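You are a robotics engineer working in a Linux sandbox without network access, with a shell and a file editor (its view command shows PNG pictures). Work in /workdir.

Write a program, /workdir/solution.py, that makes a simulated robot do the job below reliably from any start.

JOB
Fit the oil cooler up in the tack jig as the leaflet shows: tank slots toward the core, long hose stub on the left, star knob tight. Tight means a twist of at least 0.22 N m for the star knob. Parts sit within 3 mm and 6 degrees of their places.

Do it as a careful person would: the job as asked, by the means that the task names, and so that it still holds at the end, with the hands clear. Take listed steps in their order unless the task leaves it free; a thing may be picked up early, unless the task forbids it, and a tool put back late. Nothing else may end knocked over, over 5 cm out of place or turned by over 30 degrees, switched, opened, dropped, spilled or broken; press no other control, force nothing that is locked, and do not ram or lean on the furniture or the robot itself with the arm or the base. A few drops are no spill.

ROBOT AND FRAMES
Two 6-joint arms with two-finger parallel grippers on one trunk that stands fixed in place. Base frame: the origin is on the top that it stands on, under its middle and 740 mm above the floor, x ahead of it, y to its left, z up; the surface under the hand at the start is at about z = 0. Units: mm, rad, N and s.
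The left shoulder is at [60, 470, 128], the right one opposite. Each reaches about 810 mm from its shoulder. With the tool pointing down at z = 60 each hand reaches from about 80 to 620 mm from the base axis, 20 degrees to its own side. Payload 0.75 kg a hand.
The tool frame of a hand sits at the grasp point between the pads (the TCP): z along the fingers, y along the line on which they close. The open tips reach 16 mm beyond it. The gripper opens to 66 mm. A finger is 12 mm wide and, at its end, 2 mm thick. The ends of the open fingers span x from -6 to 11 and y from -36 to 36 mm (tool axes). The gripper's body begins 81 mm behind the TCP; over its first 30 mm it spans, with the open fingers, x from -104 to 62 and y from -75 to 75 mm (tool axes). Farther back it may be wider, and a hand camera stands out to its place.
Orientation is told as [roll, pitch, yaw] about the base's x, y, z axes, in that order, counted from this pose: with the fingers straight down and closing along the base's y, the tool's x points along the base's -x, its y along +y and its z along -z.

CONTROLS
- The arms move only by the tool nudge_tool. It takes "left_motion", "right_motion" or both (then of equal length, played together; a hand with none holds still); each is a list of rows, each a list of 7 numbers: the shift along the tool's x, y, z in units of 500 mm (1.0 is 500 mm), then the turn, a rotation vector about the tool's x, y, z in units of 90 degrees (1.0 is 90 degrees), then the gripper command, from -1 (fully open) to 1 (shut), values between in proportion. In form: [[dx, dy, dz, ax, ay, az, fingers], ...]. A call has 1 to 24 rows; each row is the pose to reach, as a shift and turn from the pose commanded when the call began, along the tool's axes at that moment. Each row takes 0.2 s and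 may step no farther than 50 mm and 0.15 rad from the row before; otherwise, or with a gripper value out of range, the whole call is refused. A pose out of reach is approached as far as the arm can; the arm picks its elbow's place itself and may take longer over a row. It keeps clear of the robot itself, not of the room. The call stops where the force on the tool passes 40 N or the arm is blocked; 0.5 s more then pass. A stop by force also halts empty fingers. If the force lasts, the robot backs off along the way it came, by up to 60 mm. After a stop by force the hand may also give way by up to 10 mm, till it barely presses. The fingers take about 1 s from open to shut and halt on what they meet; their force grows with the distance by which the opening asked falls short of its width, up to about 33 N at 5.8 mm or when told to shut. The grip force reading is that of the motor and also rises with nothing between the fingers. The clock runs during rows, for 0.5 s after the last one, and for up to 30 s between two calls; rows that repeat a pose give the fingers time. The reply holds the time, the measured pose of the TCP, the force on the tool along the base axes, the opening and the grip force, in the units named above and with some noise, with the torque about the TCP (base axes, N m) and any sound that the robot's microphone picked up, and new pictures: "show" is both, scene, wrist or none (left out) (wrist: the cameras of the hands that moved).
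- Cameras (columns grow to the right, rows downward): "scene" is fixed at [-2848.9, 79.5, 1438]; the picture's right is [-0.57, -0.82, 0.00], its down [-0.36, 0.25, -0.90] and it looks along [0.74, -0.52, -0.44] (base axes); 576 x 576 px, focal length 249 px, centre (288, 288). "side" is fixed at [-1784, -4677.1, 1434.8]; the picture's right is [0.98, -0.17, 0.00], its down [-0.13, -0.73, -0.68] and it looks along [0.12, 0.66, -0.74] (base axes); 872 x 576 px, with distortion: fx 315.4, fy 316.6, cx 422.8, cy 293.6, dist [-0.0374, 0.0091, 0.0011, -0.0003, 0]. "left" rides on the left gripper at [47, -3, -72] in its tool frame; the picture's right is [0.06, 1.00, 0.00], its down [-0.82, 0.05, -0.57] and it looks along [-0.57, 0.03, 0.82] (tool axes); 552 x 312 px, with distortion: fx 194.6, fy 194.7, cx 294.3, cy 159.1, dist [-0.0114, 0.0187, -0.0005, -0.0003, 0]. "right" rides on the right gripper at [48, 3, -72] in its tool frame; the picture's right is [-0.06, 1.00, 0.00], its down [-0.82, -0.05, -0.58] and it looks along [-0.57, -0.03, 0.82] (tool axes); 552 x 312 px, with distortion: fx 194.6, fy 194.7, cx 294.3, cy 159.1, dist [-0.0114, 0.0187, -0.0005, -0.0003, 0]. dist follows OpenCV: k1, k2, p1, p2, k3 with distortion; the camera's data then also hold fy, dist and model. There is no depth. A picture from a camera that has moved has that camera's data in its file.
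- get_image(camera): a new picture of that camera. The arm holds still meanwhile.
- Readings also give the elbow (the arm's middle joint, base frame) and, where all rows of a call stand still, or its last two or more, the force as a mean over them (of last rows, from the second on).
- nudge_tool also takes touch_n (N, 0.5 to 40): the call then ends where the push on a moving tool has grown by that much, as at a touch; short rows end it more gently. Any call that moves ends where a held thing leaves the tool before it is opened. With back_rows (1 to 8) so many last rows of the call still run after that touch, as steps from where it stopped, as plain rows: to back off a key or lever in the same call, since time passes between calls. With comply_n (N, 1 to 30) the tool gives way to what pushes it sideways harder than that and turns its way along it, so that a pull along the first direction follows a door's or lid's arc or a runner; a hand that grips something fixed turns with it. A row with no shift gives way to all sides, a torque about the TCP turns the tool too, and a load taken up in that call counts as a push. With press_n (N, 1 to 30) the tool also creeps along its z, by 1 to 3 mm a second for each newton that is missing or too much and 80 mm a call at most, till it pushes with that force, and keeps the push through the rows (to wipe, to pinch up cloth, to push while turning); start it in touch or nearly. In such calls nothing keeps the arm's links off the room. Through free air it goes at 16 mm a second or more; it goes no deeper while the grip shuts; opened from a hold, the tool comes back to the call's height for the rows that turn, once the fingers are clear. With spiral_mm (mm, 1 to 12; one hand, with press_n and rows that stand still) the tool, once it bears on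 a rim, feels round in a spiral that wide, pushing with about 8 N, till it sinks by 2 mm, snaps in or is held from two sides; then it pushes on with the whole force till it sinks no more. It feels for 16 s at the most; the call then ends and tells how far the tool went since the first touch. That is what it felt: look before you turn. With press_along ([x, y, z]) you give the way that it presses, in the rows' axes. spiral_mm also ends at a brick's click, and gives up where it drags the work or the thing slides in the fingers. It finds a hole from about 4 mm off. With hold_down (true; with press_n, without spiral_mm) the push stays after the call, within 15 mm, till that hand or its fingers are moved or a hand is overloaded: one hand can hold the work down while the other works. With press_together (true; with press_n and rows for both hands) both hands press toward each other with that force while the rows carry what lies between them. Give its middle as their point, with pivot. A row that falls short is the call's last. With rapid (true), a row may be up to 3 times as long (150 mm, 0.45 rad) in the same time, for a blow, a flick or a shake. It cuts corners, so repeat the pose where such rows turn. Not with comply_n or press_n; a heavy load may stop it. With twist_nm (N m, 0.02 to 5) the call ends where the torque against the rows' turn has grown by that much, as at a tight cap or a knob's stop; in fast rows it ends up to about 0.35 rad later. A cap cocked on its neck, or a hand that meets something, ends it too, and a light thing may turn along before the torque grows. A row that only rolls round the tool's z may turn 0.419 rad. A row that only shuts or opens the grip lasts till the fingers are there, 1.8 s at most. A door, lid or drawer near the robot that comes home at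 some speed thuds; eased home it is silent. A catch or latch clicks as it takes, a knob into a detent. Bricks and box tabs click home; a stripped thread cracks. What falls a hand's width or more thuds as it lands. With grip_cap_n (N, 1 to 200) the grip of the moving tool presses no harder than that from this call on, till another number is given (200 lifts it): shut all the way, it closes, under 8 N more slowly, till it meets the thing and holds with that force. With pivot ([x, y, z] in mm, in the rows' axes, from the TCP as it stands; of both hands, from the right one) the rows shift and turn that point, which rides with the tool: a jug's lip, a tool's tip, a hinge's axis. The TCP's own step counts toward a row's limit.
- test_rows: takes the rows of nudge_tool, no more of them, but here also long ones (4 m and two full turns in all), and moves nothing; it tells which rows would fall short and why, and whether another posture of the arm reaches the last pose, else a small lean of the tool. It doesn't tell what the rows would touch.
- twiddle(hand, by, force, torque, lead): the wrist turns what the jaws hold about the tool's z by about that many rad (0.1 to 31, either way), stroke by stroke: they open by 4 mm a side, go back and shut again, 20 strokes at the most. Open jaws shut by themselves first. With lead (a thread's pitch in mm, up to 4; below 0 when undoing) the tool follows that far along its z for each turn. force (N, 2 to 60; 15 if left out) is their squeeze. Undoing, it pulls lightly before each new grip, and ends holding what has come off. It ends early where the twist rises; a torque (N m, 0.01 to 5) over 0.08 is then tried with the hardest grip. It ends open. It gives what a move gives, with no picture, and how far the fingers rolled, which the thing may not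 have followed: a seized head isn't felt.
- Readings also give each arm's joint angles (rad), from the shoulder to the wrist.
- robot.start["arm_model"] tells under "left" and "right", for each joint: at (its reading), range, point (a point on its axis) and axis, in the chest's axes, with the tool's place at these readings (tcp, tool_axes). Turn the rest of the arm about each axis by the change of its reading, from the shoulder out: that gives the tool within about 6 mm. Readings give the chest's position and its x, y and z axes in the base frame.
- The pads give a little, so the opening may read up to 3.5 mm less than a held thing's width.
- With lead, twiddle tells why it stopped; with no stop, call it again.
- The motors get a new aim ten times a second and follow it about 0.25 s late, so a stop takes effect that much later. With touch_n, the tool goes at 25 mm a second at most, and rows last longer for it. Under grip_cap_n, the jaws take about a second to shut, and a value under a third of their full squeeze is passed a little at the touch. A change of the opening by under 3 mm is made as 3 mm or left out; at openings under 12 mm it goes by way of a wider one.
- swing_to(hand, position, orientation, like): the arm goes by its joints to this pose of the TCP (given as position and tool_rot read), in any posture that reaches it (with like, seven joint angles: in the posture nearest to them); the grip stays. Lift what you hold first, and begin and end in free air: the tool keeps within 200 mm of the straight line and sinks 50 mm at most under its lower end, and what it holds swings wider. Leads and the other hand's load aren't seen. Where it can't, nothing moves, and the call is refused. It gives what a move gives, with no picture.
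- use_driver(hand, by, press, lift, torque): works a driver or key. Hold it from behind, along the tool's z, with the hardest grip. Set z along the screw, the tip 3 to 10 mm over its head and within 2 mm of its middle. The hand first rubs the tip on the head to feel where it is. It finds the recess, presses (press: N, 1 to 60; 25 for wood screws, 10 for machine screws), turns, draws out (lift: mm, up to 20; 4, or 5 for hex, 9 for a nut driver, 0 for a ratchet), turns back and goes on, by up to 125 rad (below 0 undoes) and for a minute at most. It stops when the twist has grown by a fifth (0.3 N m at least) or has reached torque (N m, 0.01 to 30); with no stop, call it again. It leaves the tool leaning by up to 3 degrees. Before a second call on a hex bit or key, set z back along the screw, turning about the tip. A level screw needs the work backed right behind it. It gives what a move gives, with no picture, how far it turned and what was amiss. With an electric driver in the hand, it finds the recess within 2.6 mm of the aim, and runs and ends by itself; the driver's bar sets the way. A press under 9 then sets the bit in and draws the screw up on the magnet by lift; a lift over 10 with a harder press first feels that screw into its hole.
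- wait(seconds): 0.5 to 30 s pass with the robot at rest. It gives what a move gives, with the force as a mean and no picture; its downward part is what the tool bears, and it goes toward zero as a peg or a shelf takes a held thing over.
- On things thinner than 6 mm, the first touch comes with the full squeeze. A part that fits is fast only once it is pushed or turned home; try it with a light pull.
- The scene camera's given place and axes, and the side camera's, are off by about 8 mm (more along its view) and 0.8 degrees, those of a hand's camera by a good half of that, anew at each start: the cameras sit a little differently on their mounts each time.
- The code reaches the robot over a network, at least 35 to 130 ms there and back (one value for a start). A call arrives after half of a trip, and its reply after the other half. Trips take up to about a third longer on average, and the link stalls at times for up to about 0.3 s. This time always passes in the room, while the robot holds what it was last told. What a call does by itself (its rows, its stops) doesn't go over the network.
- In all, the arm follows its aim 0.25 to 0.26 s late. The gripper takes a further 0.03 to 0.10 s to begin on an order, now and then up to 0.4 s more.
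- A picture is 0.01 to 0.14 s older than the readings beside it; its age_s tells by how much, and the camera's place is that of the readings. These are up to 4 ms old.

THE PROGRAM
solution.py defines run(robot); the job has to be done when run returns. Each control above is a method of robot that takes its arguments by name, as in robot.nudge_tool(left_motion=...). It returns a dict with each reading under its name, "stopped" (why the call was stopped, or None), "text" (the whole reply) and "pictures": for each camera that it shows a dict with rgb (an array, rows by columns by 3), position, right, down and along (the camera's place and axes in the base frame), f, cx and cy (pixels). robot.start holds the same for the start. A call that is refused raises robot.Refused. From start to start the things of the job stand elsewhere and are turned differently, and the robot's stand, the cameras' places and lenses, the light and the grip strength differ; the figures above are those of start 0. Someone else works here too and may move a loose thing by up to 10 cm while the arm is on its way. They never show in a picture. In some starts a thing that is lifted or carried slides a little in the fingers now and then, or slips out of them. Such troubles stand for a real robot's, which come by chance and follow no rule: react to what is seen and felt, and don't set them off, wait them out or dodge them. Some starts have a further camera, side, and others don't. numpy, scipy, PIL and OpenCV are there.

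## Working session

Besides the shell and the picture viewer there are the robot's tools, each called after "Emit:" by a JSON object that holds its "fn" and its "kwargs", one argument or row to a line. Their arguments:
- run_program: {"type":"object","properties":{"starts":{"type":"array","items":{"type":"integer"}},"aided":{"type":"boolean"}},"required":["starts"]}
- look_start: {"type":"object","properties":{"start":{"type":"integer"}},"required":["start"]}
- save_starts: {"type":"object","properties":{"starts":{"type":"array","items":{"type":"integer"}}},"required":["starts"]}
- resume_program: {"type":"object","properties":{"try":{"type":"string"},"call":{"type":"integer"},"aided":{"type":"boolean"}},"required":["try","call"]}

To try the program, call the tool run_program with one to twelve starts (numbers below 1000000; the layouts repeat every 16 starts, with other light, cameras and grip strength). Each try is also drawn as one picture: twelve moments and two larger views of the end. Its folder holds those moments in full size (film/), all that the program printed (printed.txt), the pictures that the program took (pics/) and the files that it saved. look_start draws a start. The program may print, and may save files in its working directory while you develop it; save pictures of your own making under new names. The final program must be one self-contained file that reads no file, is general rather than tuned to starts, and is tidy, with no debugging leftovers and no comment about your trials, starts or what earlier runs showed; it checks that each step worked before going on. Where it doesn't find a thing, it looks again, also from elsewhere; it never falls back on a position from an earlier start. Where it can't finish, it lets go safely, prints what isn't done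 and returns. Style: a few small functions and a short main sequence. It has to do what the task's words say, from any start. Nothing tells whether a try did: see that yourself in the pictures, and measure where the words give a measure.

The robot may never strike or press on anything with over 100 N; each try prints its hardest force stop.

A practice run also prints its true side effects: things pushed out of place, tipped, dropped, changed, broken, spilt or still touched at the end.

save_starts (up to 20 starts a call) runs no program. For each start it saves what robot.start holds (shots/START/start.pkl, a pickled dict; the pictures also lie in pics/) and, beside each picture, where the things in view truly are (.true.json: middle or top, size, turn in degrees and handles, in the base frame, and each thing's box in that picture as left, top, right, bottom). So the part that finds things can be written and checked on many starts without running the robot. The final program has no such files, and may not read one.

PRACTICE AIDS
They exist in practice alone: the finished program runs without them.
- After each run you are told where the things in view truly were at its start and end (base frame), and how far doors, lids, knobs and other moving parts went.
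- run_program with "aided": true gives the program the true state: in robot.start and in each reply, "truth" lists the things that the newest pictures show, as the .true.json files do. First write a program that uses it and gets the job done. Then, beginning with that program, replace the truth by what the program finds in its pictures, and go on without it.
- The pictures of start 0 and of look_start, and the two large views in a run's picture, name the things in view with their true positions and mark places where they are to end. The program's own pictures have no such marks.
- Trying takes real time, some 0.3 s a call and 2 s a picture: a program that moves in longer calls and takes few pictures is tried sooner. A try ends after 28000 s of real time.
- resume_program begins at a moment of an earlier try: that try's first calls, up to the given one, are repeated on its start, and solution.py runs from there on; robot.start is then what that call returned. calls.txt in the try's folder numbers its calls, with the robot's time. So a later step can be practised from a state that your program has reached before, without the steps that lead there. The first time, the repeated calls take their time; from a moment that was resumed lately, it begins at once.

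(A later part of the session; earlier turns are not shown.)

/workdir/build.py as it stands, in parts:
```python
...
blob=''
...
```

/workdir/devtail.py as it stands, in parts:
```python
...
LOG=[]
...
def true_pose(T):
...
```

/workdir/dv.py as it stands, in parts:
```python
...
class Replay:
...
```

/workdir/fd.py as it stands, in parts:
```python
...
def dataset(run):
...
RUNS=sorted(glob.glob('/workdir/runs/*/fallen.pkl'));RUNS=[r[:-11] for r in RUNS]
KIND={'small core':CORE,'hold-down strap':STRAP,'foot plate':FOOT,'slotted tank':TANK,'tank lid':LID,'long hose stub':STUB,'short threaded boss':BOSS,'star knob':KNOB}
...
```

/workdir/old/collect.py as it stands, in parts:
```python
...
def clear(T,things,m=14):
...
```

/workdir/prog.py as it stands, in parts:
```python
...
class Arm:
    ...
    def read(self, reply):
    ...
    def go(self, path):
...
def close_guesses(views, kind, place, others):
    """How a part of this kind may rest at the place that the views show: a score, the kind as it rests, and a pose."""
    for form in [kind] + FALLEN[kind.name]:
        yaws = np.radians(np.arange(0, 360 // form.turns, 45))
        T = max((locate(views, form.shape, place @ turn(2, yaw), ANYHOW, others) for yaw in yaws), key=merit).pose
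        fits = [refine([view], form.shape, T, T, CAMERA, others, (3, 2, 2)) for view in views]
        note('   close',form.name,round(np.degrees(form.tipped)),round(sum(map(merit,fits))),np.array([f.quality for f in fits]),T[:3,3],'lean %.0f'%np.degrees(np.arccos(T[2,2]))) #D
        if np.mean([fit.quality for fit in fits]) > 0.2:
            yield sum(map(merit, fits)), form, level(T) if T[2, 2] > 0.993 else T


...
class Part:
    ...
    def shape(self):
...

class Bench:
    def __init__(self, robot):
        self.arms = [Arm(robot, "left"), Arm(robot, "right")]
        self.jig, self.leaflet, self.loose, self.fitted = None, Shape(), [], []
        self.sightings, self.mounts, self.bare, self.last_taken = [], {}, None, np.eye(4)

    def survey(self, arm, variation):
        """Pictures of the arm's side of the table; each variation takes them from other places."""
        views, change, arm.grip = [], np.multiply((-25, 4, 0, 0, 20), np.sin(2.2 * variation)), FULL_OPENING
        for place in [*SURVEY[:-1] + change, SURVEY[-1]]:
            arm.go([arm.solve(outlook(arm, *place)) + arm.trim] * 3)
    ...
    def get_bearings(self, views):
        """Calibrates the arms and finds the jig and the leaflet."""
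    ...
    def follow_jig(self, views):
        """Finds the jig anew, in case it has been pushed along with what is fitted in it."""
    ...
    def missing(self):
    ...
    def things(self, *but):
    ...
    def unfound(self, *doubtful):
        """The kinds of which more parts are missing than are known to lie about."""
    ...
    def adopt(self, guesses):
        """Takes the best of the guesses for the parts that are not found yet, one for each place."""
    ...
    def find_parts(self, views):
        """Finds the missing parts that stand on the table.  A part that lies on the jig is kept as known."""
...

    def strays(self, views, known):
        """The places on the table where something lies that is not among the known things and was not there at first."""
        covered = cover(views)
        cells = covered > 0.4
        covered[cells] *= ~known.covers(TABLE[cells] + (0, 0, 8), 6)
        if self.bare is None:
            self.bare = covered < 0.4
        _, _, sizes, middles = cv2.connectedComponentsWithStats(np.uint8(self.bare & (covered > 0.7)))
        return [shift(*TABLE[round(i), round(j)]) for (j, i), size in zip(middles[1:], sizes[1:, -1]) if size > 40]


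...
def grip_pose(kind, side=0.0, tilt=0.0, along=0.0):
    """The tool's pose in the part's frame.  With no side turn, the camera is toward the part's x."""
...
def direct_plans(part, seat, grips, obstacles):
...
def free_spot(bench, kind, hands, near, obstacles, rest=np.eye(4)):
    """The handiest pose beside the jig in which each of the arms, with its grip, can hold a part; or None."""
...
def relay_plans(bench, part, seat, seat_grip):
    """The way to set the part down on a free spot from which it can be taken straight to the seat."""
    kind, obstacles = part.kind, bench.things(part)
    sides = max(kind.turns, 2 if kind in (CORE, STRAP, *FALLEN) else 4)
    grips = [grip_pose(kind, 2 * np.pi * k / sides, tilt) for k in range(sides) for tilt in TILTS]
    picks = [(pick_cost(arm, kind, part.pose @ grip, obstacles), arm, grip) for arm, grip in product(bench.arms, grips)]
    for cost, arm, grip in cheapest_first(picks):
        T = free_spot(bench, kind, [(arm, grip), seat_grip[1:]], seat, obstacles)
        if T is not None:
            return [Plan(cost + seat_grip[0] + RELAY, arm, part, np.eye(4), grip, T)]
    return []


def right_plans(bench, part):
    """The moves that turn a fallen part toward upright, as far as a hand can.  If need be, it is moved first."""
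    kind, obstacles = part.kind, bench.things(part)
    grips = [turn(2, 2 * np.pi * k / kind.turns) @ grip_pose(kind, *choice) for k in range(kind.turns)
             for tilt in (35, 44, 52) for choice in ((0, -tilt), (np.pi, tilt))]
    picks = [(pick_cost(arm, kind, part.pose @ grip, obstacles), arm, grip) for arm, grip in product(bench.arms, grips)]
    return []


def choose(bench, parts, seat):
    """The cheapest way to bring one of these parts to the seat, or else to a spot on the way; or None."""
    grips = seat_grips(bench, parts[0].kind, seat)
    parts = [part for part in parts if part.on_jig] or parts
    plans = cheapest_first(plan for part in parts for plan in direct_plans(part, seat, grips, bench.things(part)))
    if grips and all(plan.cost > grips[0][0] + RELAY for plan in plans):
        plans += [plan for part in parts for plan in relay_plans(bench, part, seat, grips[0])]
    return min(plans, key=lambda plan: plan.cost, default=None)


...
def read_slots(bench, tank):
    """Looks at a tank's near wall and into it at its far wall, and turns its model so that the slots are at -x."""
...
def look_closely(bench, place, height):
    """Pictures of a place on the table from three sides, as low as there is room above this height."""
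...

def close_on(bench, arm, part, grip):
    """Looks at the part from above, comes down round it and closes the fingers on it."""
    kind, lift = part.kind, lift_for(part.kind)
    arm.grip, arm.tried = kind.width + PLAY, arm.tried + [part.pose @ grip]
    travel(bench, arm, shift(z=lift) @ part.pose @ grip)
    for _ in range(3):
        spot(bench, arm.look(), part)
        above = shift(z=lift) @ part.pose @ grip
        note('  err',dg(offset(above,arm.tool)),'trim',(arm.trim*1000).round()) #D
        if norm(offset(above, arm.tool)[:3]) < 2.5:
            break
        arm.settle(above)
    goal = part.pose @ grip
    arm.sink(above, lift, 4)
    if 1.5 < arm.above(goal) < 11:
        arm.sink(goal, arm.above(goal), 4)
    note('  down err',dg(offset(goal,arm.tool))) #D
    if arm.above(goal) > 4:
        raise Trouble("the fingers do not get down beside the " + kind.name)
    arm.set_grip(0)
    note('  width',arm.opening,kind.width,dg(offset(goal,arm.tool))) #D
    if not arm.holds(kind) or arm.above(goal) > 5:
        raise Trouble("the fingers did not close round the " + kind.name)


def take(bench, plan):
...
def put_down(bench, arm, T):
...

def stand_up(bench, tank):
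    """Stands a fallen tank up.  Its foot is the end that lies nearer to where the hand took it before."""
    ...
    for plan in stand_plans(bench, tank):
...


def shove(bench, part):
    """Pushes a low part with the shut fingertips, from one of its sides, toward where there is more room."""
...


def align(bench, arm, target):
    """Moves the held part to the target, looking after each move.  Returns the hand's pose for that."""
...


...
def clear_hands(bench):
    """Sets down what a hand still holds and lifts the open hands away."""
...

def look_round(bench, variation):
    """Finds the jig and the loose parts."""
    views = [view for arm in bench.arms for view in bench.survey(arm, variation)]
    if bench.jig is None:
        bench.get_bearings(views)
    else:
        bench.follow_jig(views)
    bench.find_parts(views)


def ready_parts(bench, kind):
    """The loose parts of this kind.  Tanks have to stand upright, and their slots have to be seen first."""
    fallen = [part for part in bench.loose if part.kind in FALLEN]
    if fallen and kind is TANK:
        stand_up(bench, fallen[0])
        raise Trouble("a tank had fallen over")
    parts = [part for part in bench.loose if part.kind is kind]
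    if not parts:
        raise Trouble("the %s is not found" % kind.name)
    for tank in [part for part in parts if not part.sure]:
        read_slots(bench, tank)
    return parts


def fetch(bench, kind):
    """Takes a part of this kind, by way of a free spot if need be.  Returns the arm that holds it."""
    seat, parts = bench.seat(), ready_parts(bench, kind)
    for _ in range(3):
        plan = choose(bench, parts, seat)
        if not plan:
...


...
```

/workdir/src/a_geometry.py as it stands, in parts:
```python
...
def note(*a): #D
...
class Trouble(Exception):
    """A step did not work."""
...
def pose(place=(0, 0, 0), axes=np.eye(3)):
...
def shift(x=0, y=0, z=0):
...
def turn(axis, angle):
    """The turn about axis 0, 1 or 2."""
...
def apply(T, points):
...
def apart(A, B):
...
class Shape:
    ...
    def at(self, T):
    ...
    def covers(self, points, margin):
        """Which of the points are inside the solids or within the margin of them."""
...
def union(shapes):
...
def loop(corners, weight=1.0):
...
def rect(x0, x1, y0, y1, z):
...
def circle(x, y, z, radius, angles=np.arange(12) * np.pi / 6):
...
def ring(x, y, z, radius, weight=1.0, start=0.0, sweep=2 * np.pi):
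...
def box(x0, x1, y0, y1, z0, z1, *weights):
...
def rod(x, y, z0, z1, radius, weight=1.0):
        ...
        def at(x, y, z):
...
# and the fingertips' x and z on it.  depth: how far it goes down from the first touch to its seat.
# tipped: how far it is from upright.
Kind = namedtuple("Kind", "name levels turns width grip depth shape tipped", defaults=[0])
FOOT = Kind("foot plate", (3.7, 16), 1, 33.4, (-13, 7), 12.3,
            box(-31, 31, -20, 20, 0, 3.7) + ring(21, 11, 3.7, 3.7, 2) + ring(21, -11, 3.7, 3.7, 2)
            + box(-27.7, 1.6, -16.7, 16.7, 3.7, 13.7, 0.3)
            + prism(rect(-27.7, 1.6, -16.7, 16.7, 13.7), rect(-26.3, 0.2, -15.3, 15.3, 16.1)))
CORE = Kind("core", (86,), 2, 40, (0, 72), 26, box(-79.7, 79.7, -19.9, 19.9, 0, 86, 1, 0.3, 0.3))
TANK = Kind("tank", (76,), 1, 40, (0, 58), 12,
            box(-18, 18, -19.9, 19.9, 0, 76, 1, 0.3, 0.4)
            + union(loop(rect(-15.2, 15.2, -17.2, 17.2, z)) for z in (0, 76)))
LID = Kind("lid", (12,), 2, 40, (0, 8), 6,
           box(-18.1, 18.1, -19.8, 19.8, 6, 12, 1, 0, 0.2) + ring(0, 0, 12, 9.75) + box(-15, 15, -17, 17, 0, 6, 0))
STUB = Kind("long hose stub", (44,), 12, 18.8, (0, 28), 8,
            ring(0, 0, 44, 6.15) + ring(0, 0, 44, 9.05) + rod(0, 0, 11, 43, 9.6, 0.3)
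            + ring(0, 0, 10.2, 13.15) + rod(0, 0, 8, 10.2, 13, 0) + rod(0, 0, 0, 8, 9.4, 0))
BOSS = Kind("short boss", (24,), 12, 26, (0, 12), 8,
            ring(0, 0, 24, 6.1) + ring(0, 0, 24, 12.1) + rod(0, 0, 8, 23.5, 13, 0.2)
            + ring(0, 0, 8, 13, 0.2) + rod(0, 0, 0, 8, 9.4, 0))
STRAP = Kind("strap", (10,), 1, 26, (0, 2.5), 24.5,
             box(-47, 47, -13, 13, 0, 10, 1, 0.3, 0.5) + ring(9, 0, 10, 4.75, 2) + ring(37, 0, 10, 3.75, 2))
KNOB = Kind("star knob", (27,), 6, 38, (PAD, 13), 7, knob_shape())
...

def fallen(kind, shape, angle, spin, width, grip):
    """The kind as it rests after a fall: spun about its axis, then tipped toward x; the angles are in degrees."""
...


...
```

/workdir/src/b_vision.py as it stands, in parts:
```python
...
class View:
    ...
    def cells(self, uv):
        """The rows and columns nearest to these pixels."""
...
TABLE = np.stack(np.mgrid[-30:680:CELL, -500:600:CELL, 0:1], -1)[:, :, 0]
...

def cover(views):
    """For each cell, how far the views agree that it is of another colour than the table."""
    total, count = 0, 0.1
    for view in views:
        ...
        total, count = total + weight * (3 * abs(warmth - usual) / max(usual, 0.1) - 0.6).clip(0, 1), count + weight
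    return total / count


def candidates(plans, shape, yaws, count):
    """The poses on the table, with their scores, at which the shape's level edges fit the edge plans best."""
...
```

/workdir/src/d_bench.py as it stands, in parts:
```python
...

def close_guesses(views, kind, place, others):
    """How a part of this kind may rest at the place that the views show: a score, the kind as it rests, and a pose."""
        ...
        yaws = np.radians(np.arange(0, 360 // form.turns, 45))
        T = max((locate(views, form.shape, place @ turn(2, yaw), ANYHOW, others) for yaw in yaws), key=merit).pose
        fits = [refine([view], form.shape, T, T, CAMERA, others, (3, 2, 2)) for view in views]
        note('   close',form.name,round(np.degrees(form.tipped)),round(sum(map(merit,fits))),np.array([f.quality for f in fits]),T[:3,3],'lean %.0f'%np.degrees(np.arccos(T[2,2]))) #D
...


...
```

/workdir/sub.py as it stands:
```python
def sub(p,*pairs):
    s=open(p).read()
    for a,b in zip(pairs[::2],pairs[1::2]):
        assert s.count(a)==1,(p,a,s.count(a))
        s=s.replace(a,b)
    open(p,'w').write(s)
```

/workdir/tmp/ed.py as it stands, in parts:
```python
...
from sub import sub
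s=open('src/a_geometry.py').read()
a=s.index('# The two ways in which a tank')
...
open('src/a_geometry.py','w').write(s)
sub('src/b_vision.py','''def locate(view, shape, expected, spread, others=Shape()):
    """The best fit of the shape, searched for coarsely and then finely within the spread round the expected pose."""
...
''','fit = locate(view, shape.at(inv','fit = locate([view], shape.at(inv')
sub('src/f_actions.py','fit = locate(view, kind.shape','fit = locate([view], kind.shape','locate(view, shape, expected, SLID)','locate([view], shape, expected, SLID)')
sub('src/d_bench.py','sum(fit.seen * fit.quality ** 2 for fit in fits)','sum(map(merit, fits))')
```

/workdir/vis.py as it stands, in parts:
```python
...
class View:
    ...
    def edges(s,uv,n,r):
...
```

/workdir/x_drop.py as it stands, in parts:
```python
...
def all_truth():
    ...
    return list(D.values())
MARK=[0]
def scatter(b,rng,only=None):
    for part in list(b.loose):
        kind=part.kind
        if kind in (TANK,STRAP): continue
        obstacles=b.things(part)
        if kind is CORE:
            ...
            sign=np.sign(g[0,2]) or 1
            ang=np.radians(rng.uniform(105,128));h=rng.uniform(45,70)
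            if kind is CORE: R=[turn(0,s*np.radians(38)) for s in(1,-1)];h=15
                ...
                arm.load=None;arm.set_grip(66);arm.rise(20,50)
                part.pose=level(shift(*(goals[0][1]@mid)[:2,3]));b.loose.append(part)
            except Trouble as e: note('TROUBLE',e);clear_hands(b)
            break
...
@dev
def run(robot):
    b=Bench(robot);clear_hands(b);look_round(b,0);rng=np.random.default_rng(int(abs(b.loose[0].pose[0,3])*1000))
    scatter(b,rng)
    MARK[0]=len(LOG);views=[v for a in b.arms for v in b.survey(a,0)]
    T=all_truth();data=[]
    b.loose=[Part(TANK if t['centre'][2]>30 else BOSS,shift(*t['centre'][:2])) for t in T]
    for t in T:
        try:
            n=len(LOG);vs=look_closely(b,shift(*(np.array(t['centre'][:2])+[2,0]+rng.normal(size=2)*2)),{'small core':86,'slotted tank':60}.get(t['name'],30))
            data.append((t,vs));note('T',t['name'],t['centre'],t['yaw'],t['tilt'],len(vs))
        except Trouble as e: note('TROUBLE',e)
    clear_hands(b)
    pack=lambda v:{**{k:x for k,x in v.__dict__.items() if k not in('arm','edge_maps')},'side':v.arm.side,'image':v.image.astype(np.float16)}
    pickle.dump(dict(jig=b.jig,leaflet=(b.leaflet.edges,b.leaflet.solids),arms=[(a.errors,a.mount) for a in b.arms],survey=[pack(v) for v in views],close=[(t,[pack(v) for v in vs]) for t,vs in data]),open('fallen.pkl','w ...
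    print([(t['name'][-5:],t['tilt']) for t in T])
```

```bash
cd /workdir && export OMP_NUM_THREADS=1 OPENBLAS_NUM_THREADS=1 && python3 - <<'E'
from sub import sub
s=open('src/a_geometry.py').read()
a=s.index('def fallen(kind')
s=s[:a]+'''def fallen(kind, shape, angle, spin, righting, width, grip):
    """The kind as it rests after a fall: spun about its axis, then tipped toward x; the angles are in degrees."""
    rest = turn(1, np.radians(angle)) @ turn(2, np.radians(spin)) @ shift(z=-kind.levels[-1] / 2)
    heights = apply(rest, shape.edges[:, :3])[:, 2]
    return Kind(kind.name, (np.ptp(heights),), kind.turns if angle == 180 else 1, width, grip, 0,
                shape.at(shift(z=-heights.min()) @ rest), np.radians(righting))


def fallen_kinds():
    """The ways in which the parts may rest after a fall, with the edges that show then."""
    foot = FOOT.shape + loop(rect(-31, 31, -20, 20, 0)) + ring(21, 11, 0, 3.7, 2) + ring(21, -11, 0, 3.7, 2)
    lid = box(-18.1, 18.1, -19.8, 19.8, 6, 12, 0.3, 0, 1) + ring(0, 0, 6, 9.75, 0.5)
    lid += union(loop(rect(-x, x, -x - 1.7, x + 1.7, 0), 2) for x in (12.1, 13.7))
    spigot = ring(0, 0, 0, 6.1) + ring(0, 0, 0, 8.3) + rod(0, 0, 2, 8, 9.4) + ring(0, 0, 8, 13)
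    stub, boss = STUB.shape + spigot + rod(0, 0, 11, 43, 9.6, 0.7), BOSS.shape + spigot + rod(0, 0, 8, 23.5, 13, 0.8)
    knob = KNOB.shape + ring(0, 0, 0, 9.7) + ring(0, 0, 0, 4.2) + rod(0, 0, 0, 15, 10)
    knob += union(rod(x, y, 16, 26, 5.8, 0.5) for x, y, _ in circle(0, 0, 0, 15)[::2])
    return [fallen(FOOT, foot, 180, 0, 118, 40, (14, 6)), fallen(LID, lid, 180, 0, 106, 40, (6, 1.5)),
            fallen(TANK, TANK.shape, 90, 0, 90, 40, (14, 15)), fallen(TANK, TANK.shape, 90, 90, 90, 36, (14, 17)),
            fallen(STUB, stub, 96, 0, 96, 19, (5, 6)), fallen(STUB, stub, 180, 0, 100, 19, (-2, 7)),
            fallen(BOSS, boss, 90, 0, 90, 26, (1, 7)), fallen(BOSS, boss, 180, 0, 100, 26, (0, 4)),
            fallen(KNOB, knob, 59, 90, 59, 41, (3, 12)), fallen(KNOB, knob, 90, 90, 90, 41, (3, 12)),
            fallen(KNOB, knob, 180, 90, 100, 41, (-2, 2))]


FALLEN = fallen_kinds()
'''
open('src/a_geometry.py','w').write(s)
sub('src/a_geometry.py','''# tipped: how far it is from upright.
''','''# righting: for a part that has fallen over, how far a hand turns it back toward upright in one go.
''','depth shape tipped','depth shape righting')
sub('src/b_vision.py','''def cover(views):
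    """For each cell, how far the views agree that it is of another colour than the table."""
''','''def cover(views, known):
    """For each cell that no known thing takes up, how far the views agree that its colour is not the table's."""
''','''    return total / count


def candidates''','''    covered = total / count
    covered[covered > 0.5] *= ~known.covers(TABLE[covered > 0.5] + (0, 0, 8), 6)
    return covered


def patches(cells):
    """The places of the patches that these cells form, leaving out the tiny ones."""
    _, _, sizes, middles = cv2.connectedComponentsWithStats(cells.astype(np.uint8))
    return [shift(*TABLE[round(i), round(j)]) for (j, i), size in zip(middles[1:], sizes[1:, -1]) if size > 40]


def candidates''')
s=open('src/d_bench.py').read()
s=s[:s.index('\n    def strays')].replace('.tipped','.righting').replace('''    for form in [kind] + FALLEN[kind.name]:''','''    for form in [kind] + [form for form in FALLEN if form.name == kind.name]:''')
open('src/d_bench.py','w').write(s)
s=open('src/e_plan.py').read()
a=s.index('def right_plans');b=s.index('def choose')
s=s[:a]+'''def righting_plans(bench, part):
    """The moves that turn a fallen part toward upright.  If no hand can do that where it lies, it is moved first."""
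    kind, obstacles, rest, plans = part.kind, bench.things(part), turn(1, -part.kind.righting), []
    rest = shift(z=-apply(rest, kind.shape.edges[:, :3])[:, 2].min()) @ rest
    for arm, grip in product(bench.arms, (grip_pose(kind, np.pi, 44), grip_pose(kind, 0, -46))):
        goal = free_spot(bench, kind, [(arm, grip)], part.pose, obstacles, rest)
        plans += [] if goal is None else direct_plans(part, goal, [(0, arm, grip)], obstacles)
    for plan in sorted(plans, key=lambda plan: (plan.cost, norm(plan.arm.shoulder - part.pose[:3, 3]))):
        moves = [] if plan.cost < np.inf else relay_plans(bench, part, part.pose, (0, plan.arm, plan.grip))
        if moves or plan.cost < np.inf:
            return moves + [plan]
    return []


'''+s[b:]
open('src/e_plan.py','w').write(s)
sub('src/e_plan.py','2 if kind in (CORE, STRAP, *FALLEN) else 4','2 if kind in (CORE, STRAP, *FALLEN) else 4')
s=open('src/f_actions.py').read()
a=s.index('def stand_up');b=s.index('def shove')
s=s[:a]+s[b:]
b=s.index('def align')
s=s[:b]+'''def stand_up(bench, part):
    """Turns a fallen part toward upright.  A tank's foot is the end that lies nearer to where it was taken before."""
    if part.kind.name == TANK.name and (inv(part.pose) @ bench.last_taken)[0, 3] > 0:
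        part.pose = part.pose @ turn(2, np.pi)
    plans = righting_plans(bench, part)
    if not plans:
        shove(bench, part)
    for plan in plans:
        note('PLAN stand',part.kind.name,round(np.degrees(part.kind.righting)),plan.arm.side,plan.cost,'tilt %.0f'%np.degrees(np.arcsin(-plan.grip[2,0])),plan.goal[:3,3]) #D
        take(bench, plan)
        put_down(bench, plan.arm, plan.goal)


'''+s[b:]
open('src/f_actions.py','w').write(s)
sub('src/f_actions.py','''def close_on(''','''def recheck(bench, views, doubtful):
    """Looks closely at the doubtful parts and at whatever else is new on the table, since a part may have fallen."""
    kinds, others = bench.unfound(*doubtful), bench.things(*doubtful)
    guesses = [(0, part.kind, part.pose) for part in doubtful]
    places = patches(bench.bare & (cover(views, others) > 0.7))
    note('strays',*[T[:2,3] for T in places]) #D
    places += [shift(*part.pose[:2, 3]) for part in doubtful if all(apart(part.pose, T) > 20 for T in places)]
    for place in sorted(places, key=lambda T: apart(T, bench.last_taken))[:3 * len(kinds)]:
        close = look_closely(bench, place, max(30, *(kind.levels[-1] for kind in kinds)))
        note('  place',place[:2,3],len(close),true_pose(place)) #D
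        guesses += [guess for kind in kinds if close for guess in close_guesses(close, kind, place, others)]
    bench.loose = [part for part in bench.loose if part not in doubtful]
    bench.adopt(guesses)


def close_on(''')
s=open('src/g_main.py').read()
a=s.index('def look_round');b=s.index('def fetch')
s=s[:a]+'''def look_round(bench, variation):
    """Finds the jig and the loose parts.  After a trouble, it doubts the next part and any that has moved."""
    views = [view for arm in bench.arms for view in bench.survey(arm, variation)]
    if bench.jig is None:
        bench.get_bearings(views)
        bench.find_parts(views)
        bench.bare = cover(views, bench.things()) < 0.6
    else:
        trusted = [part for part in bench.loose if part.on_jig or part.kind not in bench.missing[:1]]
        bench.follow_jig(views)
        bench.find_parts(views)
        recheck(bench, views, [part for part in bench.loose if not any(map(part.matches, trusted))])


def ready_parts(bench, kind):
    """The loose parts of this kind.  They have to stand upright, and a tank's slots have to be seen first."""
    parts = [part for part in bench.loose if part.kind.name == kind.name]
    if not parts:
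        raise Trouble("the %s is not found" % kind.name)
    for part in parts:
        if part.kind is not kind:
            stand_up(bench, part)
            raise Trouble("the %s had fallen over" % kind.name)
    for tank in [part for part in parts if not part.sure]:
        read_slots(bench, tank)
    return parts


'''+s[b:]
open('src/g_main.py','w').write(s)
sub('src/d_bench.py','''

class Bench:''','''
    def matches(self, other):
        return self.kind is other.kind and apart(self.pose, other.pose) < 6


class Bench:''')
E
python3 build.py; cat > t24.py <<'E'
# offline: first survey from the log, later survey and close views from fallen.pkl
from fd import *
import prog
prog.true_pose=lambda T:''
for run in RUNS:
    if len(sys.argv)>1 and not any(a in run for a in sys.argv[1:]): continue
    rp=Replay(run.split('/')[-1]);b=Bench(rp);clear_hands(b);t0=time.time();look_round(b,0)
    _,sv,cl=dataset(run);print(run[-11:],len(b.loose),'%.0fs'%(time.time()-t0))
    for v in sv: v.arm=b.arms[v.arm.side=='right']
    def lc(bench,place,h):
        t,vs=min(cl,key=lambda c:norm(c[0]['c'][:2]-place[:2,3]));d=norm(t['c'][:2]-place[:2,3])
        print('   place',place[:2,3],t['name'],t['tilt'],'off %.0f'%d);return vs if d<25 else []
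    prog.look_closely=lc;b.survey=lambda arm,v:[x for x in sv if x.arm is arm]
    t0=time.time();look_round(b,1)
    for p in b.loose:
        t,_=min(cl,key=lambda c:norm(c[0]['c'][:2]-p.pose[:2,3]))
        ok=KIND[t['name']].name==p.kind.name and abs(min(t['tilt'],103)-np.degrees(p.kind.righting))<17
        if t['tilt']>5 or not ok: print('  ','ok ' if ok else 'BAD',p.kind.name,round(np.degrees(p.kind.righting)),t['name'],t['tilt'],(p.pose[:3,3]-t['c']*(1,1,0)).round())
        if p.kind.righting:
            t1=time.time();print('       ',[(q.arm.side,round(q.cost) if q.cost<1e9 else 'inf',round(np.degrees(np.arcsin(-q.grip[2,0])))) for q in righting_plans(b,p)],'%.0fs'%(time.time()-t1))
    print('  ',len(b.loose),'%.0fs'%(time.time()-t0),flush=True)
E
timeout 560 python3 t24.py 035 start21
```

```text
(no output)
```

```bash
cd /workdir && export OMP_NUM_THREADS=1 OPENBLAS_NUM_THREADS=1 && ls runs/035_start13 runs/036_start21; timeout 120 python3 -u -X faulthandler -c "
import faulthandler;faulthandler.dump_traceback_later(100)
import sys;sys.argv=['x','035']
exec(open('t24.py').read())" 2>&1 | tail -30; free -m; uptime
```

```text
runs/035_start13:
calls.txt
fallen.pkl
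film
film.png
log.pkl
notes.txt
pics
printed.txt
solution.py
v040.jpg
v044.jpg
v046.jpg
v058.jpg
v060.jpg
v073.jpg
v075.jpg
v088.jpg
v100.jpg
v102.jpg
v114.jpg
v126.jpg
v128.jpg
v144.jpg
v157.jpg

runs/036_start21:
calls.txt
fallen.pkl
film
film.png
log.pkl
notes.txt
pics
printed.txt
solution.py
v041.jpg
v043.jpg
v056.jpg
v064.jpg
v066.jpg
v079.jpg
v081.jpg
v093.jpg
v095.jpg
v107.jpg
v109.jpg
v123.jpg
v125.jpg
035_start13 11 49s
   place [124. 150.] long hose stub 96 off 1
Timeout (0:01:40)!
Thread 0x00007fc19e4a9780 (most recent call first):
  File "/workdir/prog.py", line 133 in hides
  File "/workdir/prog.py", line 355 in visible
  File "/workdir/prog.py", line 363 in match
  File "/workdir/prog.py", line 401 in refine
  File "/workdir/prog.py", line 424 in locate
  File "/workdir/prog.py", line 738 in <genexpr>
  File "/workdir/prog.py", line 738 in close_guesses
  File "/workdir/prog.py", line 1124 in recheck
  File "/workdir/prog.py", line 1359 in look_round
  File "<string>", line 14 in <module>
  File "<string>", line 4 in <module>
               total        used        free      shared  buff/cache   available
Mem:            3984         359        3500          13         363        3625
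Swap:              0           0           0
 20:31:26 up 12:41,  0 users,  load average: 1.11, 0.99, 0.74
```

```bash
cd /workdir && export OMP_NUM_THREADS=1 OPENBLAS_NUM_THREADS=1 && python3 - <<'E'
from sub import sub
sub('src/d_bench.py','def close_guesses(views, kind, place, others):','def close_guesses(views, kind, place):','ANYHOW, others) for yaw','ANYHOW) for yaw','CAMERA, others, (3, 2, 2))','CAMERA, reaches=(3, 2, 2))')
sub('src/f_actions.py','close_guesses(close, kind, place, others)','close_guesses(close, kind, place)',
'''    kinds, others = bench.unfound(*doubtful), bench.things(*doubtful)
    guesses = [(0, part.kind, part.pose) for part in doubtful]
    places = patches(bench.bare & (cover(views, others) > 0.7))
''','''    kinds, guesses = bench.unfound(*doubtful), [(0, part.kind, part.pose) for part in doubtful]
    places = patches(bench.bare & (cover(views, bench.things(*doubtful)) > 0.7))
''')
E
python3 build.py; timeout 570 python3 -u t24.py 035_start13
```

```text
035_start13 11 57s
   place [124. 150.] long hose stub 96 off 1
   place [ 223.79 -189.76] short threaded boss 0 off 1
   place [ 214. -220.] foot plate 0 off 6
   place [266. 292.] slotted tank 90 off 1
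   place [430.  70.] tank lid 0 off 1
   place [442.  -8.] hold-down strap 0 off 2
   place [222. 408.] foot plate 0 off 2
   place [ 350. -402.] star knob 59 off 5
   place [522. 140.] tank lid 0 off 1
   place [ 494. -306.] slotted tank 90 off 6
   place [448. 378.] small core 0 off 14
   place [299.47 597.38] foot plate 0 off 203
   ok  tank 90 slotted tank 90 [-1.  1.  0.]
        [('left', 28, -44)] 1s
   ok  tank 90 slotted tank 90 [-3.  2.  0.]
        [('right', 27, -44)] 1s
   ok  long hose stub 96 long hose stub 96 [-1.  1.  0.]
        [('left', 42, 0), ('left', 'inf', -44)] 1s
   ok  star knob 59 star knob 59 [-5.  2.  0.]
        [('right', 30, -44)] 1s
   11 508s
```

```bash
cd /workdir && python3 - <<'E'
s=open('x_drop.py').read()
s=s[:s.index('@dev')]
s=s.replace('''    for part in list(b.loose):
        kind=part.kind
        if kind in (TANK,STRAP): continue
''','''    done=[];DROPPED.clear()
    for part in list(b.loose):
        kind=part.kind
        if kind in (TANK,STRAP,CORE,*done): continue
''').replace('b.loose.append(part)\n','b.loose.append(part);done.append(kind);DROPPED.append(part)\n').replace('MARK=[0]','MARK=[0];DROPPED=[]')
s=s.replace("ang=np.radians(rng.uniform(105,128));h=rng.uniform(45,70)","ang=np.radians(rng.uniform(118,135));h=rng.uniform(45,70)")
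s+='''@dev
def run(robot):
    b=Bench(robot);clear_hands(b);look_round(b,0);rng=np.random.default_rng(int(abs(b.loose[0].pose[0,3])*1000))
    scatter(b,rng);b.loose=[p for p in b.loose if p not in DROPPED]
    for k in range(1,6):
        try:
            clear_hands(b);MARK[0]=len(LOG);look_round(b,k)
        except Trouble as e: note('TROUBLE',e);print('trouble',e);continue
        fallen=[p for p in b.loose if p.kind.righting]
        print(k,'truth',[(t['name'][-5:],t['tilt']) for t in all_truth() if t['tilt']>4],'found',len(b.loose),[(p.kind.name[-5:],round(np.degrees(p.kind.righting))) for p in fallen])
        if not fallen: break
        for p in fallen:
            try: stand_up(b,p)
            except Trouble as e: note('TROUBLE',e);print('trouble',e);clear_hands(b)
'''
open('x_fall.py','w').write(s)
E
python3 build.py x_fall.py
```

```text
(no output)
```

Emit:
{"fn": "run_program", "kwargs": {
  "starts": [21,44],
  "aided": true
}}

```text
start 21: the program ran to its end; ended at 1130 s after 421 calls; force stops 0; side effects: none; picture: runs/037_start21/film.png
truly, at the start (base frame, mm): small core middle [526.0, 297.0, 43.0], turned -60.0 degrees; hold-down strap middle [505.0, 30.0, 5.0], turned -80.0 degrees; foot plate middle [402.0, 116.0, 8.0], turned 31.0 degrees; slotted tank middle [405.0, 264.0, 38.0], turned -96.0 degrees; slotted tank middle [464.0, -271.0, 38.0], turned 71.0 degrees; long hose stub middle [252.0, 379.0, 22.0], turned 111.0 degrees; star knob middle [365.0, -333.0, 14.0], turned -93.0 degrees; short bar middle [355.0, -685.0, 5.0], turned 0.0 degrees; graphite block middle [423.0, -730.0, 5.0], turned -90.0 degrees; narrow fin middle [407.0, -495.0, 5.0], turned -90.0 degrees; short bar middle [355.0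, -775.0, 5.0], turned 0.0 degrees; pressure bar middle [496.0, -730.0, 5.0], turned -90.0 degrees; wide fin middle [332.0, -495.0, 5.0], turned -90.0 degrees; brazing fixture middle [260.0, -730.0, 47.0], turned -90.0 degrees; long bar middle [460.0, -495.0, 5.0], turned -90.0 degrees; tack jig middle [271.0, 50.0, 61.0], turned -90.0 degrees
truly, at the end (base frame, mm): small core middle [526.0, 297.0, 43.0], turned -60.0 degrees; hold-down strap middle [505.0, 30.0, 5.0], turned -80.0 degrees; foot plate middle [402.0, 116.0, 8.0], turned 31.0 degrees; slotted tank middle [405.0, 264.0, 38.0], turned -96.0 degrees; tank lid middle [169.0, 304.0, 6.0], turned -135.0 degrees; foot plate middle [131.0, -187.0, 8.0], turned 0.0 degrees; slotted tank middle [464.0, -271.0, 38.0], turned 71.0 degrees; tank lid middle [571.0, -58.0, 6.0], turned 72.0 degrees; long hose stub middle [129.0, 253.0, 22.0], turned 97.0 degrees; tack jig middle [271.0, 50.0, 61.0], turned -90.0 degrees; wide fin middle [247.0, -495.0, 5.0], turned -90.0 degrees; wide fin middle [332.0, -495.0, 5.0], turned -90.0 degrees; narrow fin middle [407.0, -495.0, 5.0], turned -90.0 degrees
1 truth [('k lid', 180), ('plate', 180), (' stub', 96), (' boss', 92)] found 11 [('plate', 118), ('lid', 106), (' boss', 90), (' stub', 96)]
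trouble the left arm does not reach far enough
2 truth [(' stub', 96)] found 11 [(' stub', 96)]
3 truth [] found 11 []
t None calls 422 cpu 400

start 44: the program ran to its end; ended at 1970 s after 681 calls; force stops 0; side effects: none; picture: runs/037_start44/film.png
truly, at the start (base frame, mm): small core middle [557.0, 333.0, 43.0], turned -3.0 degrees; hold-down strap middle [323.0, -206.0, 5.0], turned 65.0 degrees; foot plate middle [515.0, 137.0, 8.0], turned 114.0 degrees; slotted tank middle [404.0, 401.0, 38.0], turned 134.0 degrees; tank lid middle [347.0, 262.0, 6.0], turned -87.0 degrees; foot plate middle [306.0, -356.0, 8.0], turned 3.0 degrees; slotted tank middle [450.0, -290.0, 38.0], turned -35.0 degrees; tank lid middle [382.0, -126.0, 6.0], turned 28.0 degrees; star knob middle [417.0, -200.0, 14.0], turned 59.0 degrees; tack jig middle [271.0, 50.0, 61.0], turned -90.0 degrees; leaflet middle [719.0, 5.0, 133.0], turned -94.0 degrees
truly, at the end (base frame, mm): small core middle [557.0, 333.0, 43.0], turned -3.0 degrees; foot plate middle [515.0, 137.0, 8.0], turned 114.0 degrees; slotted tank middle [404.0, 401.0, 38.0], turned 134.0 degrees; foot plate middle [135.0, -121.0, 8.0], turned 134.0 degrees; slotted tank middle [450.0, -290.0, 38.0], turned -35.0 degrees; short threaded boss middle [129.0, -195.0, 12.0], turned -54.0 degrees; tack jig middle [271.0, 50.0, 61.0], turned -90.0 degrees
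1 truth [('k lid', 180), (' stub', 96), (' knob', 180), (' boss', 90), ('plate', 180)] found 11 [('lid', 106), ('plate', 118), (' knob', 100), (' boss', 90), (' stub', 96)]
trouble the foot plate has left the hand
2 truth [('plate', 180), ('k lid', 180), (' knob', 60)] found 11 [('lid', 106), ('plate', 118), (' knob', 59)]
3 truth [('k lid', 180)] found 11 [('lid', 106)]
4 truth [('k lid', 180)] found 11 [('lid', 106)]
5 truth [] found 11 []
t None calls 682 cpu 748
```

```bash
cd /workdir; for r in 037_start21 037_start44; do echo == $r; awk '/strays/{f=1} f' runs/$r/notes.txt | grep -v -e 'route' -e '   close' -e 'found' -e follow -e '  place' | cut -c1-200; done
```

```text
== 037_start21
#131 strays [ 198. -288.] [272. 542.] [312. 406.] [ 326. -276.] [402. 120.]
#176 PLAN stand foot plate 118 right 32.88 tilt -44 [ 154.67 -187.99   34.93]
#179 spot foot plate right q 0.78 170 moved [ 0.8 -0.7  0.2 -0.   0.1  0.1] at [ 323.62 -276.45    0.15] ('foot plate', [322.0, -278.0, 8.0], -107.0)
#179   err [ 0.6 -1.8  2.  -0.6 -0.3  0. ] trim [ -1. -10.  -5.  13.   2. -12.]
#181 spot foot plate right q 0.78 170 moved [ 0.   0.1 -0.4 -0.   0.1 -0.1] at [ 323.51 -276.41   -0.28] ('foot plate', [322.0, -278.0, 8.0], -107.0)
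#181   err [-0.   0.7  0.  -0.4 -0.1  0. ] trim [ -0. -11.  -4.   9.   1. -13.]
#183   down err [ 0.9 -0.3 -0.3 -0.3 -0.2 -0.1]
#185   width 39.00 40 [ 0.8 -0.4 -0.2 -0.2 -0.2 -0.2]
#188   held q 0.63 0.63 170 [ 1.2 -0.1 -0.5  0.  -0.1 -0. ] w 39.00
#193 PLAN stand lid 106 left 32.02 tilt -44 [153.75 292.01  19.05]
#198 spot lid left q 0.72 318 moved [ 0.4 -0.3 -0.4  0.1  0.   0.1] at [271.97 542.96  -0.43] ('tank lid', [273.0, 541.0, 6.0], -103.0)
#198   err [-0.  -1.   2.6 -0.7  0.4 -0.1] trim [  1. -14.  -2.  14.   4. -12.]
#200 spot lid left q 0.71 318 moved [ 0.  -0.1 -0.   0.1  0.  -0. ] at [272.05 542.96  -0.46] ('tank lid', [273.0, 541.0, 6.0], -103.0)
#200   err [ 0.2 -0.8 -0.6 -0.  -0.1  0.1] trim [  3. -14.   1.  14.   2. -10.]
#203   down err [2.3 1.3 0.2 0.2 0.3 0.6]
#205   width 39.00 40 [2.8 1.5 0.3 0.3 0.4 0.5]
#208   held q 0.35 0.36 318 [ 1.  -0.1 -1.5  0.1  1.4 -0.1] w 39.00
#213 PLAN stand short boss 90 right 31.40 tilt -44 [ 389.67 -187.54   12.  ]
#217 spot short boss right q 0.39 91 moved [-0.2 -0.  -0.8  0.   0.1 -0.1] at [ 199.3  -289.88   -0.84] ('short threaded boss', [198.0, -290.0, 13.0], -125.0)
#217   err [ 0.2  4.  -4.9 -0.8 -1.5 -1. ] trim [ 3. -7. -1. 12.  8. -7.]
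#219 spot short boss right q 0.43 91 moved [-0.2 -0.1 -0.4 -0.   0.   0.7] at [ 199.07 -289.84   -1.24] ('short threaded boss', [198.0, -290.0, 13.0], -125.0)
#219   err [-0.3 -0.4 -1.7 -0.7 -0.3  0.2] trim [ 5. -3. -2. 14.  9. -4.]
#221   down err [-0.1  1.1  0.1 -0.1 -0.1  0.3]
#223   width 25.00 26 [-0.2  1.3  0.1 -0.1 -0.1  0.5]
#226   held q 0.65 0.66 95 [ 0.5 -0.  -1.6 -0.   2.6  0. ] w 25.00
#231 PLAN stand long hose stub 96 left 31.14 tilt -44 [118.83 251.94  23.24]
#234 spot long hose stub left q 0.31 114 moved [ 0.7  0.3 -3.3 -0.   0.   0.9] at [311.26 406.21  -3.34] ('long hose stub', [312.0, 402.0, 12.0], -33.0)
#234   err [ 4.6 -0.2 -1.6 -0.6  0.3  0.6] trim [  1.  -6.  -4.   8.   2. -12.]
#236 spot long hose stub left q 0.42 115 moved [-0.2 -0.5 -1.3  0.  -0.1 -1. ] at [311.57 405.73  -4.61] ('long hose stub', [312.0, 402.0, 12.0], -33.0)
#236   err [ 0.4  0.4 -1.1  0.6 -0.1 -0.9] trim [ 2. -6. -3.  7.  3. -8.]
#240   down err [ 0.5 -0.2 -1.9  0.4  0.2  0. ]
#242   width 17.90 19 [ 1.  -0.1 -2.1  0.4  0.4  0. ]
#245   held q 0.26 0.32 129 [ 3.8  0.1 -4.4 -0.   1.9 -0. ] w 17.90
#247    [247 nudge_tool] None ["left hand out of reach, approached as far as the arm can: row 2 (row 2: the arm would meet the robot's body; short by 6.0 mm and 0.0 rad)"]
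#247 TROUBLE the left arm does not reach far enough
#250   held q 0.27 0.25 127 [ 0.4  0.1  0.9 -0.  -0.9  0. ] w 17.90
#292 strays [ 134. -186.] [118. 248.] [170. 306.] [400. 118.] [ 384. -188.]
#337 PLAN stand long hose stub 96 left 23.05 tilt -44 [118.78 251.71  23.23]
#341 spot long hose stub left q 0.29 116 moved [ 1.3  1.5  0.4 -0.  -0.1 -1.1] at [120.9  250.64   0.45] ('long hose stub', [119.0, 248.0, 12.0], -176.0)
#341   err [ 1.  -0.3  5.   1.1  0.2 -0.9] trim [ -0. -23.  -0. -14.   8.   6.]
#343 spot long hose stub left q 0.37 116 moved [-0.1  0.6  0.4 -0.  -0.1 -0.5] at [121.51 250.77   0.84] ('long hose stub', [119.0, 248.0, 12.0], -176.0)
#343   err [ 0.  -0.7  0.5  0.3  0.4 -0.4] trim [  1. -23.  -1. -14.   6.   7.]
#346   down err [-1.6  1.4 -0.6  0.  -0.2 -0.1]
#348   width 17.90 19 [-1.6  2.2 -0.3  0.   0.1 -0.2]
#351   held q 0.32 0.33 132 [-0.6  0.2  1.4 -0.1  1.3  0. ] w 17.90
#394 strays [ 134. -188.] [130. 254.] [400. 118.]
== 037_start44
#148 strays [  16. -264.] [250. 480.] [ 286. -384.] [ 348. -168.] [ 414. -104.] [516. 140.]
#203 DRAG right [25.98 15.    0.  ] [ 313.04 -154.62   16.5 ] [ 0.  0. -1.]
#211   down err [-0.5  2.1  0.7 -0.1  0.2  0.4]
#213 PLAN stand foot plate 118 right 30.70 tilt -44 [ 157.98 -188.51   34.93]
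#216 spot foot plate right q 0.77 170 moved [-0.2  0.9  1.4 -0.   0.  -0.1] at [ 284.32 -383.63    1.4 ] ('foot plate', [281.0, -387.0, 8.0], 164.0)
#216   err [-1.1  1.1  3.   0.4  0.5 -0.1] trim [ -3. -15.  -7. -12.   5.   7.]
#218 spot foot plate right q 0.78 170 moved [ 0.1  0.  -0.1  0.  -0.  -0.1] at [ 284.44 -383.64    1.25] ('foot plate', [281.0, -387.0, 8.0], 164.0)
#218   err [ 0.8 -1.3 -1.1  0.1  0.   0.3] trim [ -1. -13.  -7. -10.   2.   4.]
#220   down err [ 0.2  0.9  0.5 -0.1  0.3  0. ]
#222   width 39.10 40 [ 0.1  0.9  0.5 -0.1  0.3 -0. ]
#223    [223 nudge_tool] stopped in row 5 (right hand): the held thing left the tool; the commanded pose is now the measured one ['stopped in row 5 (right hand): the held thing left the tool; the comm
#223 TROUBLE the foot plate has left the hand
#226 PLAN stand star knob 100 right 41.08 tilt 0 [ 427.73 -107.68    0.01]
#228 spot star knob right q 0.38 168 moved [-1.  -0.2 -0.1  0.1  0.  -0.3] at [ 413.56 -103.86   -0.06] ('star knob', [410.0, -106.0, 14.0], -103.0)
#228   err [-1.9 -3.6 -3.9  1.1 -0.8 -0.1] trim [ -1.  -4. -11.   7.  10.  -2.]
#230 spot star knob right q 0.37 167 moved [-0.1 -0.   0.2 -0.1  0.   0.5] at [ 413.51 -103.97    0.18] ('star knob', [410.0, -106.0, 14.0], -103.0)
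#230   err [-0.4 -0.9 -0.5  0.   0.1  0.4] trim [ 0. -6. -6.  8.  5. -1.]
#233   down err [0.1 1.9 1.6 0.  0.2 0.3]
#235   width 40.50 41 [1.  1.9 1.7 0.  0.6 0.2]
#238   held q 0.19 0.20 170 [ 0.1 -0.1 -0.6 -0.  -0.9  0. ] w 40.00
#243 PLAN stand star knob 100 right inf tilt -44 [427.61 -67.68  20.74]
#245 spot star knob right q 0.52 153 moved [ 0.3 -1.1 -2.1 -0.1 -0.   7.5] at [ 426.66 -107.27   -2.09] ('star knob', [423.0, -110.0, 14.0], 176.0)
#245   err [ 2.7  0.1 -1.1 -5.2 -0.1  5.5] trim [ -2. -11.  -1.   9.   2.  -6.]
#247 spot star knob right q 0.48 156 moved [-0.1  0.3 -0.2 -0.1  0.   0.1] at [ 426.8  -106.99   -2.33] ('star knob', [423.0, -110.0, 14.0], 176.0)
#247   err [ 1.2  1.  -1.4 -0.3  0.  -0.1] trim [ -2. -12.   7.   8.   0.  -7.]
#251   down err [ 0.9 -0.4 -2.3 -0.4  0.6  0.5]
#253   width 40.20 41 [ 0.7 -0.9 -2.8 -0.5  1.   0.6]
#256   held q 0.24 0.28 183 [ 2.6 -0.1 -4.9  0.  -3.1 -0. ] w 40.20
#261 PLAN stand short boss 90 right 27.74 tilt -44 [ 122.98 -188.61   12.  ]
#264 spot short boss right q 0.37 93 moved [-1.4 -0.9  0.4  0.  -0.1 -1. ] at [  18.88 -266.75    0.39] ('short threaded boss', [13.0, -266.0, 13.0], 87.0)
#264   err [-1.7  1.1 -0.6  0.8 -0.3 -0.4] trim [ -3. -10.  -1.   7.  11.  -8.]
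#266   down err [-0.2  0.4 -1.3 -0.1 -0.2 -0.2]
#268   width 24.80 26 [-0.2  0.7 -1.3 -0.1 -0.2 -0.2]
#271   held q 0.71 0.71 96 [ 0.2 -0.   0.2 -0.   0.3  0. ] w 24.60
#276 PLAN stand long hose stub 96 left 29.95 tilt -44 [156.51 291.49  23.23]
#281 spot long hose stub left q 0.38 117 moved [-0.3  0.5 -2.   0.  -0.   1.2] at [249.2  478.17  -2.04] ('long hose stub', [249.0, 476.0, 12.0], -23.0)
#281   err [ 3.7 -0.8 -0.4 -1.5  0.5  0.4] trim [ -0. -16.   6.   5.   3.  -2.]
#283 spot long hose stub left q 0.42 117 moved [-0.5 -0.2 -1.7 -0.  -0.1 -2.7] at [249.24 477.63  -3.7 ] ('long hose stub', [249.0, 476.0, 12.0], -23.0)
#283   err [ 1.3 -0.1 -2.1  2.   0.3 -1.9] trim [  0. -17.   8.   8.   0.  -3.]
#286   down err [-0.1  0.2 -2.   0.3 -0.2  0.2]
#288   width 17.20 19 [-0.1  0.2 -2.2  0.4 -0.2  0.2]
#291   held q 0.44 0.44 121 [ 1.3  0.  -1.2 -0.   0.5  0. ] w 17.20
#334 strays [ 130. -192.] [170. 302.] [ 318. -380.] [ 370. -176.] [432. -82.] [518. 140.]
#388 DRAG right [15.   25.98  0.  ] [ 387.29 -192.56   16.5 ] [ 0.  0. -1.]
#395   down err [ 0.1  1.7  0.2 -0.   0.2  0.2]
#397 PLAN stand foot plate 118 right 34.42 tilt -44 [ 123.33 -109.13   34.94]
#400 spot foot plate right q 0.79 170 moved [ 0.1  1.   1.4 -0.  -0.  -0.4] at [ 313.78 -379.01    1.39] ('foot plate', [310.0, -382.0, 8.0], 162.0)
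#400   err [ 0.3  1.7  0.3 -0.4 -0.2 -0.5] trim [-1. -4. -3. -1.  4. -4.]
#402   down err [ 0.3  1.4 -0.1 -0.1  0.1 -0.1]
#404   width 39.10 40 [ 0.3  0.6 -0.1  0.1  0.1 -0.5]
#407   held q 0.58 0.58 170 [ 0.2 -0.2  1.9  0.2  1.4 -0. ] w 39.10
#412 PLAN stand star knob 59 left 29.48 tilt -44 [427.7   12.49   5.51]
#417 spot star knob left q 0.45 135 moved [ 2.6 -0.5 -0.1  0.   0.2 -0.4] at [430.81 -82.96  -0.11] ('star knob', [426.0, -88.0, 15.0], 40.0)
#417   err [ 4.6 -0.7 -2.3  1.1 -0.2 -0.3] trim [ -7. -21.  14. -13. -12.   4.]
#419 spot star knob left q 0.44 134 moved [-0.2 -0.  -0.7  0.   0.3  0.3] at [430.82 -83.12  -0.8 ] ('star knob', [426.0, -88.0, 15.0], 40.0)
#419   err [-0.2  0.9 -0.5 -0.  -0.4  0.3] trim [ -6. -17.   6. -14.  -6.   2.]
#422   down err [-1.  -0.6 -1.2 -0.1 -0.1  0. ]
#424   width 40.50 41 [-1.3 -0.8 -0.9 -0.1 -0.  -0. ]
#427   held q 0.36 0.35 126 [ 0.1  0.   0.   0.   0.7 -0. ] w 40.20
#469 strays [-22.  74.] [ 142. -122.] [ 352. -162.] [432.  22.] [516. 138.]
#506 DRAG right [30.  0.  0.] [ 329.65 -150.4    16.5 ] [ 0.  0. -1.]
#514   down err [-0.3  1.5  1.1 -0.3  0.3  0.4]
#555 strays [ 142. -122.] [ 398. -180.] [516. 138.]
#582 PLAN stand lid 106 right 48.10 tilt 0 [ 427.78 -107.58    0.03]
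#585 spot lid right q 0.62 318 moved [-0.3 -0.3  0.2 -0.1  0.5 -0. ] at [ 399.26 -179.84    0.23] ('tank lid', [396.0, -182.0, 6.0], -29.0)
#585   err [ 1.5  2.9 -3.  -0.5 -0.4 -0. ] trim [ -2. -11.   5.  12.  -3.  -9.]
#587 spot lid right q 0.62 318 moved [-0.1  0.1  0.2 -0.1  0.4  0.1] at [ 399.18 -179.69    0.39] ('tank lid', [396.0, -182.0, 6.0], -29.0)
#587   err [ 1.  -0.4  1.9 -0.1 -0.2  0.2] trim [ -2. -11.   1.   9.   2.  -9.]
#589   down err [ 1.3  0.6 -0.3 -0.1  0.2 -0.1]
#591   width 39.10 40 [ 1.9 -0.2 -0.5  0.1  0.4 -0.4]
#593   held q 0.58 0.58 318 [ 0.3 -0.1 -0.9 -0.   0.6  0.1] w 39.10
#598 PLAN stand lid 106 right inf tilt -44 [392.66 -67.68  19.08]
#600 spot lid right q 0.63 318 moved [ 0.5 -0.5  0.3 -0.1 -0.4 -0.2] at [ 427.15 -107.18    0.36] ('tank lid', [423.0, -110.0, 6.0], -45.0)
#600   err [ 0.7  3.  -0.5 -0.1  0.2 -0.4] trim [ -3. -14.   9.   9.   3. -10.]
#602 spot lid right q 0.65 318 moved [ 0.3 -0.  -0.1 -0.1 -0.3 -0.1] at [ 427.32 -107.38    0.25] ('tank lid', [423.0, -110.0, 6.0], -45.0)
#602   err [-1.2 -2.   0.9  0.5  0.5  0.1] trim [ -2. -15.   8.  10.  -2. -10.]
#604 spot lid right q 0.65 318 moved [ 0.1 -0.1  0.1 -0.1 -0.2  0.1] at [ 427.3  -107.5     0.37] ('tank lid', [423.0, -110.0, 6.0], -45.0)
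#604   err [ 1.3  0.6 -1.5 -0.5  0.2 -0.1] trim [ -2. -10.   5.   8.   1.  -9.]
#606   down err [ 0.6 -0.7  0.5 -0.   0.1  0.1]
#608   width 39.10 40 [-0.  -1.1  0.1 -0.1  0.3  0. ]
#611   held q 0.52 0.53 318 [ 0.9 -0.1 -0.9  0.  -1.1  0. ] w 39.10
#654 strays [ 142. -122.] [408. -84.] [518. 140.]
```

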